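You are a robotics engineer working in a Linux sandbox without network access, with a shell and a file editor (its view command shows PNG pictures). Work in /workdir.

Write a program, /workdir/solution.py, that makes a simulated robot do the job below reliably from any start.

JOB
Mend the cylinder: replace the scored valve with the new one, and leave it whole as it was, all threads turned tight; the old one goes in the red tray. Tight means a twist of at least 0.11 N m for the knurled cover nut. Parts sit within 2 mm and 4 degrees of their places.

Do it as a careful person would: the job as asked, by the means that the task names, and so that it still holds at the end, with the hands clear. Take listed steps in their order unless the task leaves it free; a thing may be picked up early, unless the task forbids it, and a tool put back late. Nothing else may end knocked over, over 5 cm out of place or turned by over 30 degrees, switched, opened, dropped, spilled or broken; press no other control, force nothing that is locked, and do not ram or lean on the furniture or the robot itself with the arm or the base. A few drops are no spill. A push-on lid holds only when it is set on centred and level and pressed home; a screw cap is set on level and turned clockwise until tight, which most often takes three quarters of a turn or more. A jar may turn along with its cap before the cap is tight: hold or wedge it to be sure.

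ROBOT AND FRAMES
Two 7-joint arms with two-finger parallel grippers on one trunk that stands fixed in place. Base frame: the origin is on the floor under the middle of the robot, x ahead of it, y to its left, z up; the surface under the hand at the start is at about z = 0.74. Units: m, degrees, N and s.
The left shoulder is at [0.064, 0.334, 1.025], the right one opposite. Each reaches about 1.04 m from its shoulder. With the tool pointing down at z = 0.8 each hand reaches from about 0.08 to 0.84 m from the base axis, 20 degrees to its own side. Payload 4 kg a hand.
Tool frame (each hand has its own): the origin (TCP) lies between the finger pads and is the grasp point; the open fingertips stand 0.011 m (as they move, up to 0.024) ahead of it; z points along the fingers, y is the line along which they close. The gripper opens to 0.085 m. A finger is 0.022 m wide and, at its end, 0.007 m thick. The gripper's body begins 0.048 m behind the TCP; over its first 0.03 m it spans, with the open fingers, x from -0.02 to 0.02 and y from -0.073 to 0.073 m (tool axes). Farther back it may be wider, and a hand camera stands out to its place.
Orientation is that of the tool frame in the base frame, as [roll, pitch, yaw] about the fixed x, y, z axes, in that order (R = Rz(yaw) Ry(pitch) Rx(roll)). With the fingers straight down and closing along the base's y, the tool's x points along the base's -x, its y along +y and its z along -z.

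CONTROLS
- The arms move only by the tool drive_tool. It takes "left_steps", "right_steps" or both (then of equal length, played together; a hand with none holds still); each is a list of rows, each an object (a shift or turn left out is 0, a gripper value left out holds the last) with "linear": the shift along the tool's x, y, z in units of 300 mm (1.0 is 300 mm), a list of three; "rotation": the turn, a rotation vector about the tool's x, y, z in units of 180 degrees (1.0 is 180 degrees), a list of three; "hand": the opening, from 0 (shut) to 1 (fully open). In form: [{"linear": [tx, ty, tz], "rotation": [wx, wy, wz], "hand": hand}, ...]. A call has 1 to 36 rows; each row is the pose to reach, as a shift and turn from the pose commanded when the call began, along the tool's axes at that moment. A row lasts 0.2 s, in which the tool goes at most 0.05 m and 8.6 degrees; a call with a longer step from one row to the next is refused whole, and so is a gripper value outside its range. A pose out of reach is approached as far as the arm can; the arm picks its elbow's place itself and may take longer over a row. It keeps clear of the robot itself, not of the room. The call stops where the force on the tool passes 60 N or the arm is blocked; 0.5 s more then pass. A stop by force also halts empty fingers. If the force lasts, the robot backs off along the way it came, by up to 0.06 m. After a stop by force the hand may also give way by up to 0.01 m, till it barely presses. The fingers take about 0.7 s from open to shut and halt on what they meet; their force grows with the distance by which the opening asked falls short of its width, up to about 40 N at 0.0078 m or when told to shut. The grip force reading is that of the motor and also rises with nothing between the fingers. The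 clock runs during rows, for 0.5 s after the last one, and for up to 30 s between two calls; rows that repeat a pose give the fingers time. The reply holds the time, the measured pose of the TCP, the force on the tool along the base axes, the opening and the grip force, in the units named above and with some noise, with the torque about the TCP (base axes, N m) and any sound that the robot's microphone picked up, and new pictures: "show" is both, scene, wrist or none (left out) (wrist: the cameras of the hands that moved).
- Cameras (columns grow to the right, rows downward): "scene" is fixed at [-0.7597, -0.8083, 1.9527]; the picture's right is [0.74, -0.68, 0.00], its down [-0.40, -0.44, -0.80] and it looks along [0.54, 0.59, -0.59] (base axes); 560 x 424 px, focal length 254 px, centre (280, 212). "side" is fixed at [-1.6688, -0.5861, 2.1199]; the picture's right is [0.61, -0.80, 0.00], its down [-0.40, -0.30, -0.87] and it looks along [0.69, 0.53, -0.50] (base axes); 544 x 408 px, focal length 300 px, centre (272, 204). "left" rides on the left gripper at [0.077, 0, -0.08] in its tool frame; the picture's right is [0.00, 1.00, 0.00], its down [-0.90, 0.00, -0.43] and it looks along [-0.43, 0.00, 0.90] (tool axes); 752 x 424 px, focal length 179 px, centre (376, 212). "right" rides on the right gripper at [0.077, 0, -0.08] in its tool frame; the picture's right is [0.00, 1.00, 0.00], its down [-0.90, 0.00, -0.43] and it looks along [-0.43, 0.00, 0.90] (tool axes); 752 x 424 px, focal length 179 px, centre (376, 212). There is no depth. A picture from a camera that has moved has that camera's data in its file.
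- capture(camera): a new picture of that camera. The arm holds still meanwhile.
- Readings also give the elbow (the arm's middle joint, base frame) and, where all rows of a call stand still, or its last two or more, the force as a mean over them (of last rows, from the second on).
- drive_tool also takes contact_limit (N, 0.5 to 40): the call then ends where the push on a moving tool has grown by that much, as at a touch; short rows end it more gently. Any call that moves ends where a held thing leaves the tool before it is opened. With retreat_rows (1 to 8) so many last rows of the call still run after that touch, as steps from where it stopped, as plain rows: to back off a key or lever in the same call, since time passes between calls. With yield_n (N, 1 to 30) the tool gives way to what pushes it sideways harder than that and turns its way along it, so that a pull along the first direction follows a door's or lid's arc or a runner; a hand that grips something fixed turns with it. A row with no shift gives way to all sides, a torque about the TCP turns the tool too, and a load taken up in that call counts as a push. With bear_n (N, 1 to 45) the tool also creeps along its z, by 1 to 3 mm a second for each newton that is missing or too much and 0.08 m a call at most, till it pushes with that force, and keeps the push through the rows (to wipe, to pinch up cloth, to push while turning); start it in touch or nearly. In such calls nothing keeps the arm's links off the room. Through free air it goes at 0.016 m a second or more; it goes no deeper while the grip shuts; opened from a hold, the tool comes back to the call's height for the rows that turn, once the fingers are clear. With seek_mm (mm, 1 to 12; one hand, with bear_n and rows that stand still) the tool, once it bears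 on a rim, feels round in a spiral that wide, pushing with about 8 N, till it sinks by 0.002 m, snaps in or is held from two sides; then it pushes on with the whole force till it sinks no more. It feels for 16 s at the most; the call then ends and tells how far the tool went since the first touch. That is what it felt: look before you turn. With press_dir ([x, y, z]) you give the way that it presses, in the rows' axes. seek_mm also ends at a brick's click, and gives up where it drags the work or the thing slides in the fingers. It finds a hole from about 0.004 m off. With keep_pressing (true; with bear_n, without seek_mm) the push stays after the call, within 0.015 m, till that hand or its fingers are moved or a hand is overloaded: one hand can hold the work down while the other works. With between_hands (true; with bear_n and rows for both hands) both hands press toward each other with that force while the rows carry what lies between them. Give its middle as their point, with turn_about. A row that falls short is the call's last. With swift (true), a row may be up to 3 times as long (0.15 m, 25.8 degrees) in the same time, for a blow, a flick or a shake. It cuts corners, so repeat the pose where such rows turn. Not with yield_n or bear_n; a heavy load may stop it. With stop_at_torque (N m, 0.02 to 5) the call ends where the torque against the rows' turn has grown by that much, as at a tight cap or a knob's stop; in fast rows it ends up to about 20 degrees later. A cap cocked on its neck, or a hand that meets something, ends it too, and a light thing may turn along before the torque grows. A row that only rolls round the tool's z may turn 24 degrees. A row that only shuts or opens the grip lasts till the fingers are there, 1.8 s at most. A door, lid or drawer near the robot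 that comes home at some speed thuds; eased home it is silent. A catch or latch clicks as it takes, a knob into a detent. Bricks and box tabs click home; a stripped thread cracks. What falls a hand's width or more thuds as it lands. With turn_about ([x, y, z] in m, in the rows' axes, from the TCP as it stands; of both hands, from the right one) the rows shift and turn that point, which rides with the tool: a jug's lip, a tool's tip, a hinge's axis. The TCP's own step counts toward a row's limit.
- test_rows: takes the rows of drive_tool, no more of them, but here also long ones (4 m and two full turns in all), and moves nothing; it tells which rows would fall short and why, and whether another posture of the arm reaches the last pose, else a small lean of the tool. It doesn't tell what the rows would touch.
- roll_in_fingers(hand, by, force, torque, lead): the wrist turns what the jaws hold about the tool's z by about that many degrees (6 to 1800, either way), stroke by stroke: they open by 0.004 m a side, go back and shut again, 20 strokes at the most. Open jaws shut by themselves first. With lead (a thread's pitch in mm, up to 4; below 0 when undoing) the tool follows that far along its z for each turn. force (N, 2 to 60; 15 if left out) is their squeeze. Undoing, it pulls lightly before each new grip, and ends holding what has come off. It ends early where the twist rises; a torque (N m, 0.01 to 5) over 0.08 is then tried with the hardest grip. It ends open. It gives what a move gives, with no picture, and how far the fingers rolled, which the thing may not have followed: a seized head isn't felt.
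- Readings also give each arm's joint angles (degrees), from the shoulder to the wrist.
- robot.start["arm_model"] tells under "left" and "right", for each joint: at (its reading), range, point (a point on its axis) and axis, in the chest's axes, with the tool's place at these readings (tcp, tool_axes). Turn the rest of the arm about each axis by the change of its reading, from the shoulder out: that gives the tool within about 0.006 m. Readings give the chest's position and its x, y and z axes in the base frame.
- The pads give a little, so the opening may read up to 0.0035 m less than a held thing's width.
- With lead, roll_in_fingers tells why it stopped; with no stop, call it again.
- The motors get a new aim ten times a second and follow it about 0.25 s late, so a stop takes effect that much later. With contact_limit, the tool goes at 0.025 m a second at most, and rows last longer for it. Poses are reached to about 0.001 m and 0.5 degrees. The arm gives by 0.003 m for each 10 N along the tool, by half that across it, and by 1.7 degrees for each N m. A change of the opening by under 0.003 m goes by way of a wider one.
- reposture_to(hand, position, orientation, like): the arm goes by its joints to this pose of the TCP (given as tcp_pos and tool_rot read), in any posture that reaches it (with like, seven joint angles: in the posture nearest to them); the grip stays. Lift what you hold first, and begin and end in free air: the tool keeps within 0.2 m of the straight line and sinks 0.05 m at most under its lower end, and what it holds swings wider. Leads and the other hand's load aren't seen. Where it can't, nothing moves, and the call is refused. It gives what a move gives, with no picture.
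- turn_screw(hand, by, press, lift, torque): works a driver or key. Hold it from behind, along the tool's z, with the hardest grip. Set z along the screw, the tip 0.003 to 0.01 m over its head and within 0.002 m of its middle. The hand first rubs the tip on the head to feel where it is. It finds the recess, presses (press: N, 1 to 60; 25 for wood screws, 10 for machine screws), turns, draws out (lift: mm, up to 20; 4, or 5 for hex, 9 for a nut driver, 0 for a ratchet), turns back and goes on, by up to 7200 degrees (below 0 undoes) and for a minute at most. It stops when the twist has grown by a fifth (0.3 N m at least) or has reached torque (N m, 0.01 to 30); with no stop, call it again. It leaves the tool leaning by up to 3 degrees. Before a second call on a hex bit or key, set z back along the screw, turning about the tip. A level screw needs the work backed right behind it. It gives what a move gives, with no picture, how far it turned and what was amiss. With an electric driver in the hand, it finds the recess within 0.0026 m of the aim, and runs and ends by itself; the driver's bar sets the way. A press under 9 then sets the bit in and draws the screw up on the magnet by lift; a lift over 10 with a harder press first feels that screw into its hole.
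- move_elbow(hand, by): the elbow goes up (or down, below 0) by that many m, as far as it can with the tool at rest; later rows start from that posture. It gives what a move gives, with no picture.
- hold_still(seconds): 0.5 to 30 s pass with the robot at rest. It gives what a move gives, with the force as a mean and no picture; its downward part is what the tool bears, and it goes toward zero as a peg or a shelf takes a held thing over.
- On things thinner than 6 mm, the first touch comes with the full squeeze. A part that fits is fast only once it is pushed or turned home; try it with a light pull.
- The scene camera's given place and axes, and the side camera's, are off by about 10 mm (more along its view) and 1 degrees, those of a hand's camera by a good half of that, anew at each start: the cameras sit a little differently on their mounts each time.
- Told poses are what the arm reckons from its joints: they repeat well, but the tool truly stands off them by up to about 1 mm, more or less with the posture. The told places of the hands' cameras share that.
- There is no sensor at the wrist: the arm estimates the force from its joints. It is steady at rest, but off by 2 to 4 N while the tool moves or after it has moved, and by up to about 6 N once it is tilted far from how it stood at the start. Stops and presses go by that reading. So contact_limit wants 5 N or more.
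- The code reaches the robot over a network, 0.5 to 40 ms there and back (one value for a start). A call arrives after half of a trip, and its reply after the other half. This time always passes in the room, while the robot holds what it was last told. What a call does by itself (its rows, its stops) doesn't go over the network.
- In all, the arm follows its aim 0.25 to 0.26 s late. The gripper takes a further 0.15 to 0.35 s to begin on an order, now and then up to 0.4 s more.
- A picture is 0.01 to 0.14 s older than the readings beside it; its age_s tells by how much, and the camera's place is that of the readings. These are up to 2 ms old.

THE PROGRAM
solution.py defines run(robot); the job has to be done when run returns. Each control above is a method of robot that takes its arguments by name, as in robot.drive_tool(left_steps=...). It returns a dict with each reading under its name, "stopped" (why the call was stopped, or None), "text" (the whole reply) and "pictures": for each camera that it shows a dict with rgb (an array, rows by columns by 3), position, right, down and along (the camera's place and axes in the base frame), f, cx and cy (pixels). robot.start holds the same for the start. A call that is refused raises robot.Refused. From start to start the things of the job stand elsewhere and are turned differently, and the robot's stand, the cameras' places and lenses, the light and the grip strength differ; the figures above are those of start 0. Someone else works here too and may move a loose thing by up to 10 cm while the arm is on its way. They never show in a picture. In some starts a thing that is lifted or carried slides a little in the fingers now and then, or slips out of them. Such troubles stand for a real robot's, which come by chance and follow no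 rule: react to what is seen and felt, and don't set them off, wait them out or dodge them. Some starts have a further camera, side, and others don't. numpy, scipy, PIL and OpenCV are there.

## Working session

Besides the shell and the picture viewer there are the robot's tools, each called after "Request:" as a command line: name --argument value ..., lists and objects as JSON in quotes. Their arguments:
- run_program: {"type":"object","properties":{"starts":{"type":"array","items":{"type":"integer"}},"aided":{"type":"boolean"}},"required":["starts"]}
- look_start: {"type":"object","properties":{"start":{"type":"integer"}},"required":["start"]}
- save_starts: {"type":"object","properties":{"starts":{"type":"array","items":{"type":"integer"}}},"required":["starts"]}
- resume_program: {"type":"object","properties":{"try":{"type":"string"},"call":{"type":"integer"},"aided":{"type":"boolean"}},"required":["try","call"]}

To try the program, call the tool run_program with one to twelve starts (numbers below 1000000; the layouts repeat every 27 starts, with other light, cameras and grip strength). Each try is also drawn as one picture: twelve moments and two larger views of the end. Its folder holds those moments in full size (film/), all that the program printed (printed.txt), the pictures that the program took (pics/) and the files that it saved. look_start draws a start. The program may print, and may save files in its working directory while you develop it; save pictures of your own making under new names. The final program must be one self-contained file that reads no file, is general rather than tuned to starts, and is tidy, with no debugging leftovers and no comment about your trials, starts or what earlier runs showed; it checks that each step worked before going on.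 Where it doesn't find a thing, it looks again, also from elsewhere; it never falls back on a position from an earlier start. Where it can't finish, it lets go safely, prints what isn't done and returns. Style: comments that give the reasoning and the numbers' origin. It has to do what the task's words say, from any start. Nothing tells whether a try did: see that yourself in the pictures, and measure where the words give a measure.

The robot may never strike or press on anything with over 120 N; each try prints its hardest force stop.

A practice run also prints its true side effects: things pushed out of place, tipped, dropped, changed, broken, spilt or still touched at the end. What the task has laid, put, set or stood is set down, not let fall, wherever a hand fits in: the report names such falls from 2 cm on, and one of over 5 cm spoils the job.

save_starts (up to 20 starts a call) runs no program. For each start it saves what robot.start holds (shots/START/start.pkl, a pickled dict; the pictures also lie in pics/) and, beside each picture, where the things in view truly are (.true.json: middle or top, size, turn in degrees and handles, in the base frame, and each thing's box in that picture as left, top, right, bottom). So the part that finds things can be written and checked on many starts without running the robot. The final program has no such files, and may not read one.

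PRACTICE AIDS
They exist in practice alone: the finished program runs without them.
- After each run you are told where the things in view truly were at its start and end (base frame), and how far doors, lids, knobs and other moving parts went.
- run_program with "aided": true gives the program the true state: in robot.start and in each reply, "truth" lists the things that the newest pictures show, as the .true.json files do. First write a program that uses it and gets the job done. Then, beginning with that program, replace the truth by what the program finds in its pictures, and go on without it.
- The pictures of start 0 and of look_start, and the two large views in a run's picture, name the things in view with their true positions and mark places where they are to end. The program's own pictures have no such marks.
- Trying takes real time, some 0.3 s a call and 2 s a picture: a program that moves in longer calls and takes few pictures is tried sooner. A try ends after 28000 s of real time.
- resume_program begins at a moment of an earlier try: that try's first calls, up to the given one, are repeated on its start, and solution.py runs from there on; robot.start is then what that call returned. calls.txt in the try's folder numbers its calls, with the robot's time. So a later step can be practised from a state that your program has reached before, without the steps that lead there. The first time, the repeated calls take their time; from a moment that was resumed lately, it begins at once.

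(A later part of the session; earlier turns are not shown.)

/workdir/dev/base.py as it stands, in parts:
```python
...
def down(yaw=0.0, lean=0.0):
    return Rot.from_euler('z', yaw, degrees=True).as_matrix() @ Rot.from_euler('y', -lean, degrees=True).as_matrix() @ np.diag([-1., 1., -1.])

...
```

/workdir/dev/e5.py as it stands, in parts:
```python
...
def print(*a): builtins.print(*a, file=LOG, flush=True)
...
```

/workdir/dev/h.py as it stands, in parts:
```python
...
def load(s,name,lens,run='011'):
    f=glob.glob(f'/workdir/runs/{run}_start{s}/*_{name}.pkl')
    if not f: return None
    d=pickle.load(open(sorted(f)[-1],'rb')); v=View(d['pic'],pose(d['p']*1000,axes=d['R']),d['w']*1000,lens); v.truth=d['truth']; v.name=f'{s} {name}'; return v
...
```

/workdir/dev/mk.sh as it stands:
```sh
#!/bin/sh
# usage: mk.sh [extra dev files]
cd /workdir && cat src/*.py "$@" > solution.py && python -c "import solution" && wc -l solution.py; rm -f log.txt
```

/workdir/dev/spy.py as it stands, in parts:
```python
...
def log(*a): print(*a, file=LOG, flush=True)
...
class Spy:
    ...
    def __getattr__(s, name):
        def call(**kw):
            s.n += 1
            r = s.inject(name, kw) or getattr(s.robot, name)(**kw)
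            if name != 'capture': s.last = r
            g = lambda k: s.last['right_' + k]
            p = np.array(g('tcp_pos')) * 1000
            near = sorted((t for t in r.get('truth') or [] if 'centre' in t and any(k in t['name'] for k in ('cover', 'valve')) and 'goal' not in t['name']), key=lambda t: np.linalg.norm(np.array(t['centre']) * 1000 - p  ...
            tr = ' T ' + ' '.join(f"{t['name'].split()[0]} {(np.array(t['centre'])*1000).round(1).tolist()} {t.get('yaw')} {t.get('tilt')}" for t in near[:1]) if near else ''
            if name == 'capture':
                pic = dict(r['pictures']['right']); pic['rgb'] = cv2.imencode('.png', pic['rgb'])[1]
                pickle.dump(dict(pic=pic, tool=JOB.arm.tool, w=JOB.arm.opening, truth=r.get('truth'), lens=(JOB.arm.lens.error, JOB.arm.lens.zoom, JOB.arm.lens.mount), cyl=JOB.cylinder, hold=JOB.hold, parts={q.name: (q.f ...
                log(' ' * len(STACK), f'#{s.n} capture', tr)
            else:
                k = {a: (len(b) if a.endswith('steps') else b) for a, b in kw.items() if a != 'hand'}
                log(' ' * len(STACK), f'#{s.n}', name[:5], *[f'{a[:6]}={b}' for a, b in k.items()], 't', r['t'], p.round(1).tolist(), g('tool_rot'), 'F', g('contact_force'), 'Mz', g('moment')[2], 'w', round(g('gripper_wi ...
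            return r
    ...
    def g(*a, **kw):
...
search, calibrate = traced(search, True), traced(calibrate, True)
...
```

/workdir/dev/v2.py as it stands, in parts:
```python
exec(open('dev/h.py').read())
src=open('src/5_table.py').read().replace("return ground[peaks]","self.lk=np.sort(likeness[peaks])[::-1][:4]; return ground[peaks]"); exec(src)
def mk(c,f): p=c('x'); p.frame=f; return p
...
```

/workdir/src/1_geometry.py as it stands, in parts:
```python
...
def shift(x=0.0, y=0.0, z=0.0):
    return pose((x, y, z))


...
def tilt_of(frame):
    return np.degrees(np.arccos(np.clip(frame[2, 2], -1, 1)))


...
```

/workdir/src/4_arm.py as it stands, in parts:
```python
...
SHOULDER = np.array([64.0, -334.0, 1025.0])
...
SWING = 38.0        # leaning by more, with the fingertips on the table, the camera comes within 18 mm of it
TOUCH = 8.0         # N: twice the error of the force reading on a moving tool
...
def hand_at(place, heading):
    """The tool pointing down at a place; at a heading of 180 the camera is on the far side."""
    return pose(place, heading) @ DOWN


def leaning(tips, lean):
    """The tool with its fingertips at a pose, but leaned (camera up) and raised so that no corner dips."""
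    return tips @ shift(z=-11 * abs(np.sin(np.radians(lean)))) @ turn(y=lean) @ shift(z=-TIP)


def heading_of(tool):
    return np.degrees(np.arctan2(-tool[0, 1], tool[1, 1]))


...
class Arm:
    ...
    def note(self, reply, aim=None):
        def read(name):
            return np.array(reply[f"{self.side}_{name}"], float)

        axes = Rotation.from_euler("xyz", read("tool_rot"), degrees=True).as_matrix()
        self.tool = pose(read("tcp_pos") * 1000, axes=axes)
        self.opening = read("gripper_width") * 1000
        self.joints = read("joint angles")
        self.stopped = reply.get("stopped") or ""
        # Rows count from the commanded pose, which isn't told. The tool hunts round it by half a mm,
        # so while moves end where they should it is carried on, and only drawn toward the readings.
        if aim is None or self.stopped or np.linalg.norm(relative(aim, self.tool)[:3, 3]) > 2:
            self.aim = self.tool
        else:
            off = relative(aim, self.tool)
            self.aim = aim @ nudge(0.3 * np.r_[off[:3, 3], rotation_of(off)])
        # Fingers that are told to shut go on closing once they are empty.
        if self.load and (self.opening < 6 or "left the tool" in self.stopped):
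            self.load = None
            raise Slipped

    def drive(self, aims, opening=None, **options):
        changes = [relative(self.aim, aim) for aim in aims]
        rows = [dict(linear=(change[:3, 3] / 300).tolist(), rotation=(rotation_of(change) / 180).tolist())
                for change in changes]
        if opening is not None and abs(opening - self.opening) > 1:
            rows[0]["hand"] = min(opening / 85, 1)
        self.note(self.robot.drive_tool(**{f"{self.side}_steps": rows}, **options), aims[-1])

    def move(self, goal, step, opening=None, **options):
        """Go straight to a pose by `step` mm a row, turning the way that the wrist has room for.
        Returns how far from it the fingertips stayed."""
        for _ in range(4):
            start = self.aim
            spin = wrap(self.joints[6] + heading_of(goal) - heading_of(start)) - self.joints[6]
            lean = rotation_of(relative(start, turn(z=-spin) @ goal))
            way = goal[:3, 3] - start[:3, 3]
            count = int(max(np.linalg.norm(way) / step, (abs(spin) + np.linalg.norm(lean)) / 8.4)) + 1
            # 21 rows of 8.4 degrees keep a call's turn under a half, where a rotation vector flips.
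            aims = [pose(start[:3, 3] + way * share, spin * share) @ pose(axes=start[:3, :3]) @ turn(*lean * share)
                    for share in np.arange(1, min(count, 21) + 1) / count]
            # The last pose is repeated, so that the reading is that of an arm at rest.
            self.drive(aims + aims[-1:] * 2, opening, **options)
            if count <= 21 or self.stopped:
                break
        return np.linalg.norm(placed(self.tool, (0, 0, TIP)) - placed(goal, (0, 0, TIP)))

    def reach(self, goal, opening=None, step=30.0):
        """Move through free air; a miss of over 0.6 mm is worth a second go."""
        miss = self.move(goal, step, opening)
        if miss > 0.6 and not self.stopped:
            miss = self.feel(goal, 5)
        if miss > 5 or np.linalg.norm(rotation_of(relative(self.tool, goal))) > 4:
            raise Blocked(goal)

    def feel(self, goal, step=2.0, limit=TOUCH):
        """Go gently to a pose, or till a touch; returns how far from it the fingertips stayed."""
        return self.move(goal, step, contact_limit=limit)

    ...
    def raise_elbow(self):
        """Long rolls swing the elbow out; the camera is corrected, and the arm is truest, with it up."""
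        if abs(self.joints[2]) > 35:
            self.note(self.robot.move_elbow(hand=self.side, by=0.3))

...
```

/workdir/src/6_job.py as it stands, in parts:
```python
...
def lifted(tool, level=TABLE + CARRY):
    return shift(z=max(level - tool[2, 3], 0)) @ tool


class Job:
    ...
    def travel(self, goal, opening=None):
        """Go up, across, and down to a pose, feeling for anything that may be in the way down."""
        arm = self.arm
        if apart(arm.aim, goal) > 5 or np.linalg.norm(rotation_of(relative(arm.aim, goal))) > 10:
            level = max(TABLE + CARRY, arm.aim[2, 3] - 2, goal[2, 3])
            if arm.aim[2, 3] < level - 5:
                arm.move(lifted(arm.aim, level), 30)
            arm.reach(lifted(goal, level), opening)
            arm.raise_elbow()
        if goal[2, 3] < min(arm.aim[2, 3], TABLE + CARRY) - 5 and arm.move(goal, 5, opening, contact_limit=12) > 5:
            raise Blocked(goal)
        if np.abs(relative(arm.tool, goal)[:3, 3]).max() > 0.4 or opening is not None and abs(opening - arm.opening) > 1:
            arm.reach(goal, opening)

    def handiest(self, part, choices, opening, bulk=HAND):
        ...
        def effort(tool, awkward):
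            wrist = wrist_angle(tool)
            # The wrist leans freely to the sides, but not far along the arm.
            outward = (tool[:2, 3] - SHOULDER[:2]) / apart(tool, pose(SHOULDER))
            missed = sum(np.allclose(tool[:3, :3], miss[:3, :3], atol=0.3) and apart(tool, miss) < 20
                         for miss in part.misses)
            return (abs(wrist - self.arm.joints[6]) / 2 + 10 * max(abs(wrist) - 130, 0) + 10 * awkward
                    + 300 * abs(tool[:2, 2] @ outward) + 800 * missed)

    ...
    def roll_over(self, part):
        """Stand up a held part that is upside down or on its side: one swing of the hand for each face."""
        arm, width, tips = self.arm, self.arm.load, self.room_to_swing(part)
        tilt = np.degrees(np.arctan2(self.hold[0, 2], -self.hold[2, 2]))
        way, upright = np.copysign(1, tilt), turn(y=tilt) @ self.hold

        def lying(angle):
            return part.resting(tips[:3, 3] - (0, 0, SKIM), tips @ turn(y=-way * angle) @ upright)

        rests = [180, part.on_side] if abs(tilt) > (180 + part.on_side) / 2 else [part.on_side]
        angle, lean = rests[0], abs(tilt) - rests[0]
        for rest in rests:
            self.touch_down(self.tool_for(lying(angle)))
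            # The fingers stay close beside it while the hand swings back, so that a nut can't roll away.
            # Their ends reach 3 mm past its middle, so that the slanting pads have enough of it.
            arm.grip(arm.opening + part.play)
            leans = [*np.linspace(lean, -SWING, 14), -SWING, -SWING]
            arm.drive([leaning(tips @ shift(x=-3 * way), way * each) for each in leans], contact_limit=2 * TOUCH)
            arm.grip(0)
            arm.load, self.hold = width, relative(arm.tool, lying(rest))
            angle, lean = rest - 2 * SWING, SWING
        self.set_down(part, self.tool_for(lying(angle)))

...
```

View /workdir/pics/a.png

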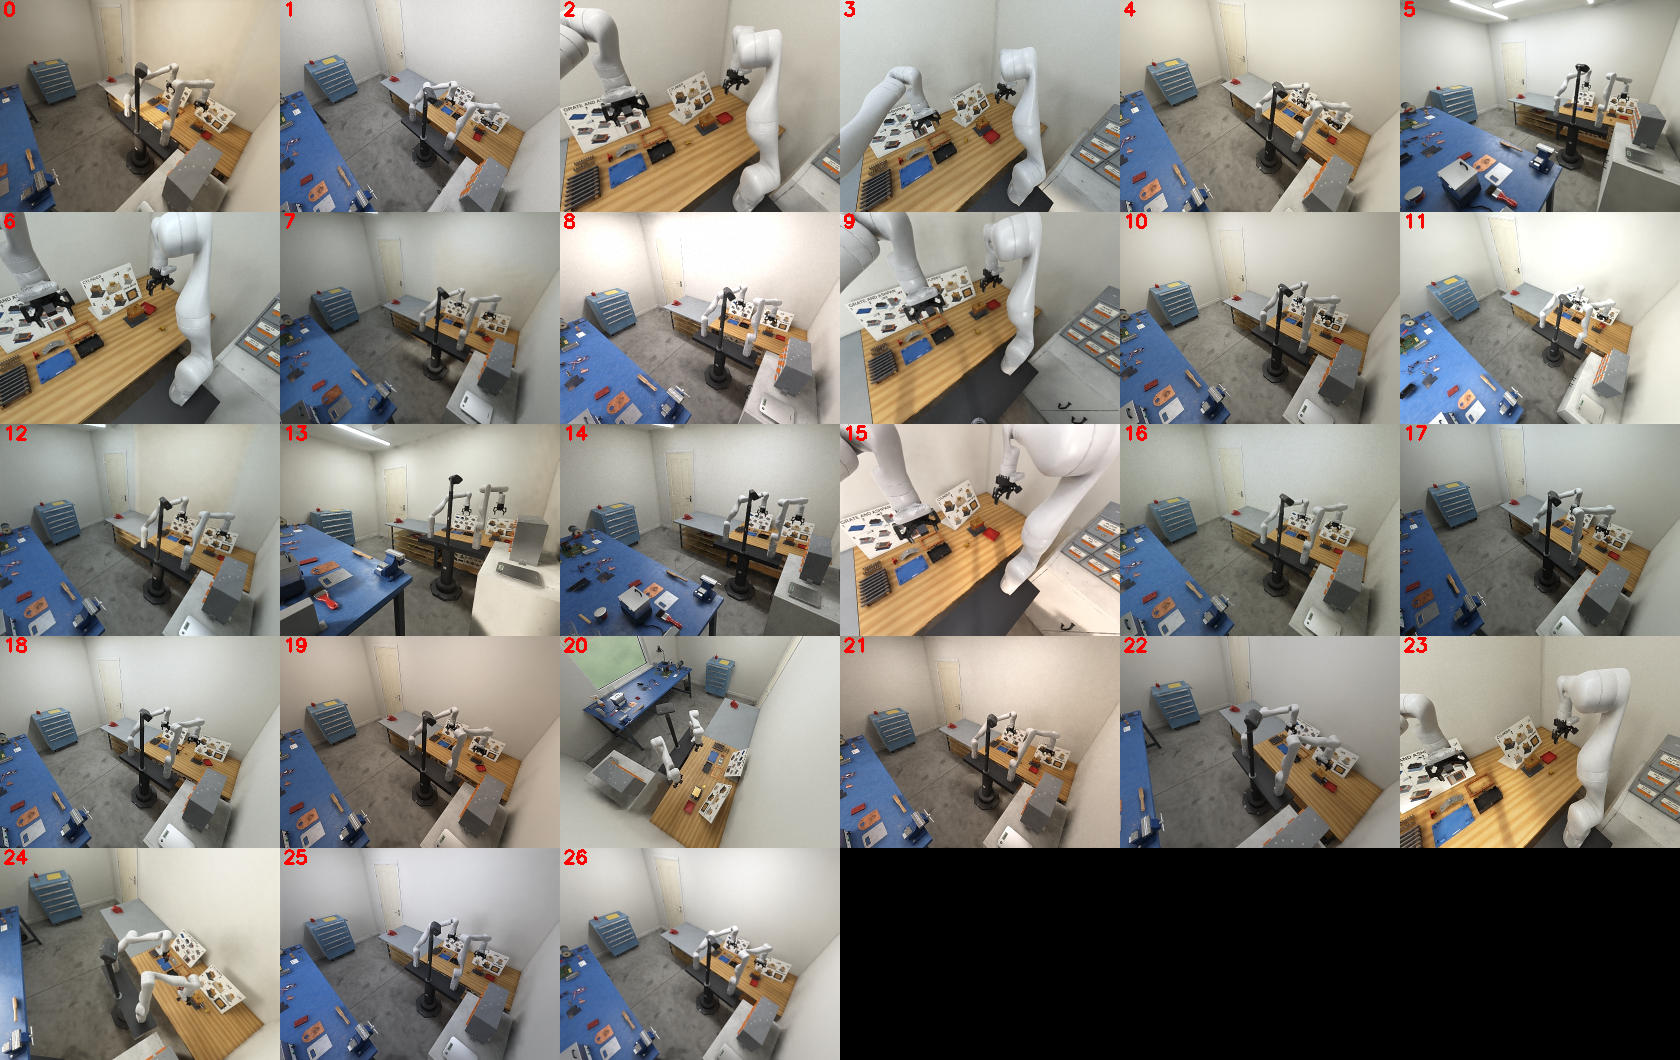

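```bash
cd /workdir && python - <<'E'
import glob,numpy as np,cv2
ims=[]
for s,(x,y) in ((0,(300,260)),(13,(420,150)),(20,(20,230)),(14,(420,200)),(10,(350,230)),(9,(400,150))):
    im=cv2.imread(glob.glob(f'/workdir/shots/{s}/pics/*scene.png')[0]); print(s,im.shape); im=cv2.copyMakeBorder(im,0,200,0,200,0)[y:y+170,x:x+170]; im=cv2.resize(im,None,fx=3,fy=3,interpolation=cv2.INTER_CUBIC); cv2.putText(im,f'{s} {x},{y}',(3,15),0,.6,(0,0,255),2); ims.append(im)
cv2.imwrite('/workdir/pics/a.png',np.vstack([np.hstack(ims[i:i+3]) for i in range(0,6,3)]))
E
cat > dev/elb.py <<'E'
import pickle,glob,re,sys,numpy as np
from scipy.spatial.transform import Rotation as R
from scipy.optimize import least_squares
np.set_printoptions(suppress=True,linewidth=200,precision=0)
M=pickle.load(open('/workdir/shots/14/start.pkl','rb'))['arm_model']['right']
AX=np.array(M['axis']); PT=np.array(M['point'])*1000+(0,0,1025); AT=np.array(M['at'])
def fk(q):
    A=np.eye(3); b=np.zeros(3); pts=[]
    Rs=R.from_rotvec(AX*(q-AT)[:,None],degrees=True).as_matrix()
    for i in range(7):
        pts.append(A@PT[i]+b); b=b+A@(PT[i]-Rs[i]@PT[i]); A=A@Rs[i]
    return A@(np.array(M['tcp'])*1000+(0,0,1025))+b, A@np.array(M['tool_axes']).T, np.array(pts)
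def ik(p,rot,j3,j7,q0):
    Rt=R.from_euler('xyz',rot,degrees=True).as_matrix()
    def e(q):
        a,B,_=fk(q); return np.r_[a-p,200*(B-Rt).ravel(),3*(q[2]-j3),3*(q[6]-j7)]
    q0=q0.copy(); q0[2]=j3; q0[6]=j7
    r=least_squares(e,q0,method='lm',xtol=1e-4); return r.x,r.cost
if __name__=='__main__':
  for f in sorted(glob.glob(f'/workdir/runs/{sys.argv[1]}/log.txt')):
    q=AT.copy(); rows=[]
    for i,l in enumerate(open(f)):
        m=re.search(r'#(\d+) (\w+).* t [\d.]+ (\[.*?\]) (\[.*?\]) F.* j (\S+) (\S+)',l)
        if not m or re.search(r'right_=[13] ',l) and 'outside' not in l: continue
        p,rot=eval(m[3]),eval(m[4]); q,c=ik(p,rot,float(m[5]),float(m[6]),np.array([0,25,0,95,0,65,0.]))
        E=fk(q)[2]; rows.append((E[3][1],i+1,m[2],E[3],np.array(p),np.array(rot),q,round(c),'HIT' if 'outside' in l else ''))
    print(f.split('/')[-2],len(rows),'pct',np.percentile([r[0] for r in rows],[1,10,50,90]))
    rows.sort(key=lambda r:r[0])
    for r in rows[:int(sys.argv[2])]+[r for r in rows[int(sys.argv[2]):] if r[-1]]: print('  ',*r[1:])
E
python dev/elb.py '012*' 4; python dev/elb.py '014_start0' 3;python dev/elb.py '014_start13' 3;python dev/elb.py '015_start14' 3
```

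```text
0 (424, 560, 3)
13 (424, 560, 3)
20 (424, 560, 3)
14 (424, 560, 3)
10 (424, 560, 3)
9 (424, 560, 3)
012_start0 26 pct [-476. -419. -339. -305.]
   68 drive [ 269. -484. 1356.] [ 518. -613.  905.] [-180.    0.   -0.] [-35.  38.  -6.  79.   4.  63.  28.] 0 
   125 drive [ 155. -451. 1417.] [ 390. -648. 1040.] [-180.    0.   -0.] [-50.  22.  -8.  81.   3.  78.  41.] 0 
   120 drive [ 284. -420. 1370.] [ 591. -469. 1038.] [180.   0.   0.] [-21.  35. -12.  60.   7.  86.  10.] 0 
   16 drive [ 270. -419. 1379.] [ 530. -593. 1041.] [180.   0.  -0.] [-22.  33.  15.  63.  -8.  85.  35.] 0 
012_start2 182 pct [-569. -519. -436. -361.]
   130 roll_ [ 265. -573. 1301.] [ 516. -427.  878.] [-180.   -0. -161.] [-48.  50. -65.  95.  48.  68. 170.] 0 
   166 drive [ 230. -572. 1325.] [ 516. -511.  901.] [180.  -0. 179.] [-53.  45. -56.  88.  39.  68. 168.] 0 
   131 drive [ 256. -568. 1312.] [ 517. -428.  903.] [-180.   -0. -161.] [-49.  48. -67.  93.  46.  71. 172.] 0 
   164 roll_ [ 240. -567. 1322.] [ 517. -511.  870.] [180.   0. 179.] [-51.  46. -51.  91.  38.  62. 169.] 0 
012_start5 174 pct [-576. -524. -439. -362.]
   129 roll_ [ 256. -580. 1301.] [ 516. -429.  877.] [ 180.    1. -161.] [-50.  50. -66.  97.  49.  66. 170.] 0 
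   163 roll_ [ 234. -578. 1317.] [ 517. -512.  878.] [179.   1. 179.] [-53.  47. -55.  91.  41.  64. 168.] 0 
   130 drive [ 248. -575. 1311.] [ 516. -429.  902.] [ 180.    1. -161.] [-51.  48. -68.  95.  47.  69. 172.] 0 
   164 drive [ 226. -572. 1326.] [ 517. -512.  902.] [179.   1. 179.] [-54.  45. -56.  89.  39.  67. 170.] 0 
014_start0 170 pct [-571. -472. -410. -293.]
   468 drive [  15. -671. 1267.] [ 436. -465.  906.] [178. -35.  40.] [-96.  56. -85. 121.  45.  37.  31.] 0 HIT
   474 drive [  -0. -663. 1275.] [ 426. -480.  907.] [178. -34.  37.] [-98.  54. -85. 122.  44.  36.  30.] 0 HIT
   571 roll_ [ 307. -530. 1301.] [ 584. -428.  879.] [-180.    0. -175.] [-38.  50. -52.  82.  41.  68. 165.] 0 
014_start13 423 pct [-685. -614. -429. -358.]
   667 drive [ 124. -696. 1223.] [ 415. -527.  764.] [-180.  -50.   60.] [-79.  62. -31. 101. -21.  49. 136.] 0 
   670 drive [ 113. -692. 1234.] [ 406. -543.  779.] [-180.  -50.   60.] [-81.  61. -30.  99. -21.  52. 135.] 0 
   1108 drive [ 140. -688. 1231.] [ 420. -523.  766.] [180. -50.  60.] [-76.  61. -27. 101. -26.  50. 140.] 0 
   1190 drive [  29. -668. 1274.] [ 414. -526.  909.] [179. -48.  60.] [-94.  54. -59. 101.  -3.  57. 105.] 0 HIT
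015_start14 145 pct [-683. -482. -406. -344.]
   150 drive [  48. -698. 1229.] [ 370. -506.  768.] [180. -32.  61.] [-91.  62. -56. 116.  30.  35.  84.] 0 HIT
   140 drive [  66. -689. 1245.] [ 369. -509.  767.] [-180.  -38.   60.] [-88.  59. -45. 114.   6.  36. 109.] 0 
   382 drive [  88. -676. 1263.] [ 369. -509.  767.] [ 180.   38. -120.] [-84.  56. -39. 114.  -5.  35. -61.] 0 
```

View /workdir/pics/a.png

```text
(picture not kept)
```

```bash
cd /workdir && cat > dev/sub.py <<'E'
def sub(path, a, b):
    s=open(path).read(); assert s.count(a)==1,(path,a,s.count(a)); open(path,'w').write(s.replace(a,b))
G='src/1_geometry.py'; P='src/2_parts.py'; V='src/3_vision.py'; A='src/4_arm.py'; T='src/5_table.py'; J='src/6_job.py'
E
grep -c "self.elbow" src/4_arm.py; python - <<'E'
exec(open('dev/sub.py').read())
sub(A,'''        for _ in range(4):
            start = self.aim
''','''        # 21 rows of 8.4 degrees keep a call's turn under a half, where a rotation vector flips. A leaning
        # hand draws the elbow out toward whatever stands beside the robot, so it goes in short stages.
        leans = min(tilt_of(self.aim), tilt_of(goal)) < 170
        stage = 3 if leans else 21
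        for _ in range(84 // stage):
            if leans:
                self.raise_elbow()
            start = self.aim
''')
sub(A,'''            # 21 rows of 8.4 degrees keep a call's turn under a half, where a rotation vector flips.
            aims''','''            aims''')
sub(A,'min(count, 21) + 1','min(count, stage) + 1')
sub(A,'if count <= 21 or','if count <= stage or')
sub(A,'''        self.joints = read("joint angles")
''','''        self.joints, self.elbow = read("joint angles"), read("elbow") * 1000
''')
sub(A,'''        """Long rolls swing the elbow out; the camera is corrected, and the arm is truest, with it up."""
        if abs(self.joints[2]) > 35:''','''        """Bring the elbow back up if it has swung out: the camera was corrected with it up, and there it is safe."""
        if abs(self.joints[2]) > 35 or self.elbow[1] < SHOULDER[1] - 240:''')
sub(J,'''        """Go up, across, and down to a pose, feeling for anything that may be in the way down."""''',
'''        """Go up, across with the hand upright, and down to a pose, feeling for anything in the way down."""''')
sub(J,'''            arm.reach(lifted(goal, level), opening)
            arm.raise_elbow()
''','''            for tool in (arm.aim, goal):
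                if tilt_of(tool) < 170:
                    arm.move(lifted(hand_at(tool[:3, 3], heading_of(tool)), level), 30)
            arm.reach(lifted(goal, level), opening)
            arm.raise_elbow()
''')
sub(J,'''            # The wrist leans freely to the sides, but not far along the arm.
''','''            # The wrist can't lean far along the arm, and out to the right it takes the elbow with it.
''')
sub(J,'''+ 300 * abs(tool[:2, 2] @ outward) + 800 * missed)''','''+ 300 * abs(tool[:2, 2] @ outward) + 200 * max(tool[1, 2], 0) + 800 * missed)''')
s=open('dev/spy.py').read()
s=s.replace("g('joint angles')[6], r.get","g('joint angles')[6], 'E', *(np.array(g('elbow'))[:2]*1000).astype(int), r.get"); open('dev/spy.py','w').write(s)
E
dev/mk.sh dev/spy.py
```

```text
0
1355 solution.py
```

```bash
cd /workdir && python - <<'E'
exec(open('dev/sub.py').read())
sub(J,'''            leans = [*np.linspace(lean, -SWING, 14), -SWING, -SWING]
            arm.drive([leaning(tips @ shift(x=-3 * way), way * each) for each in leans], contact_limit=2 * TOUCH)
''','''            for each in np.linspace(lean, -SWING, 9):
                arm.feel(leaning(tips @ shift(x=-3 * way), way * each), 5)
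''')
E
dev/mk.sh dev/spy.py
```

```text
1355 solution.py
```

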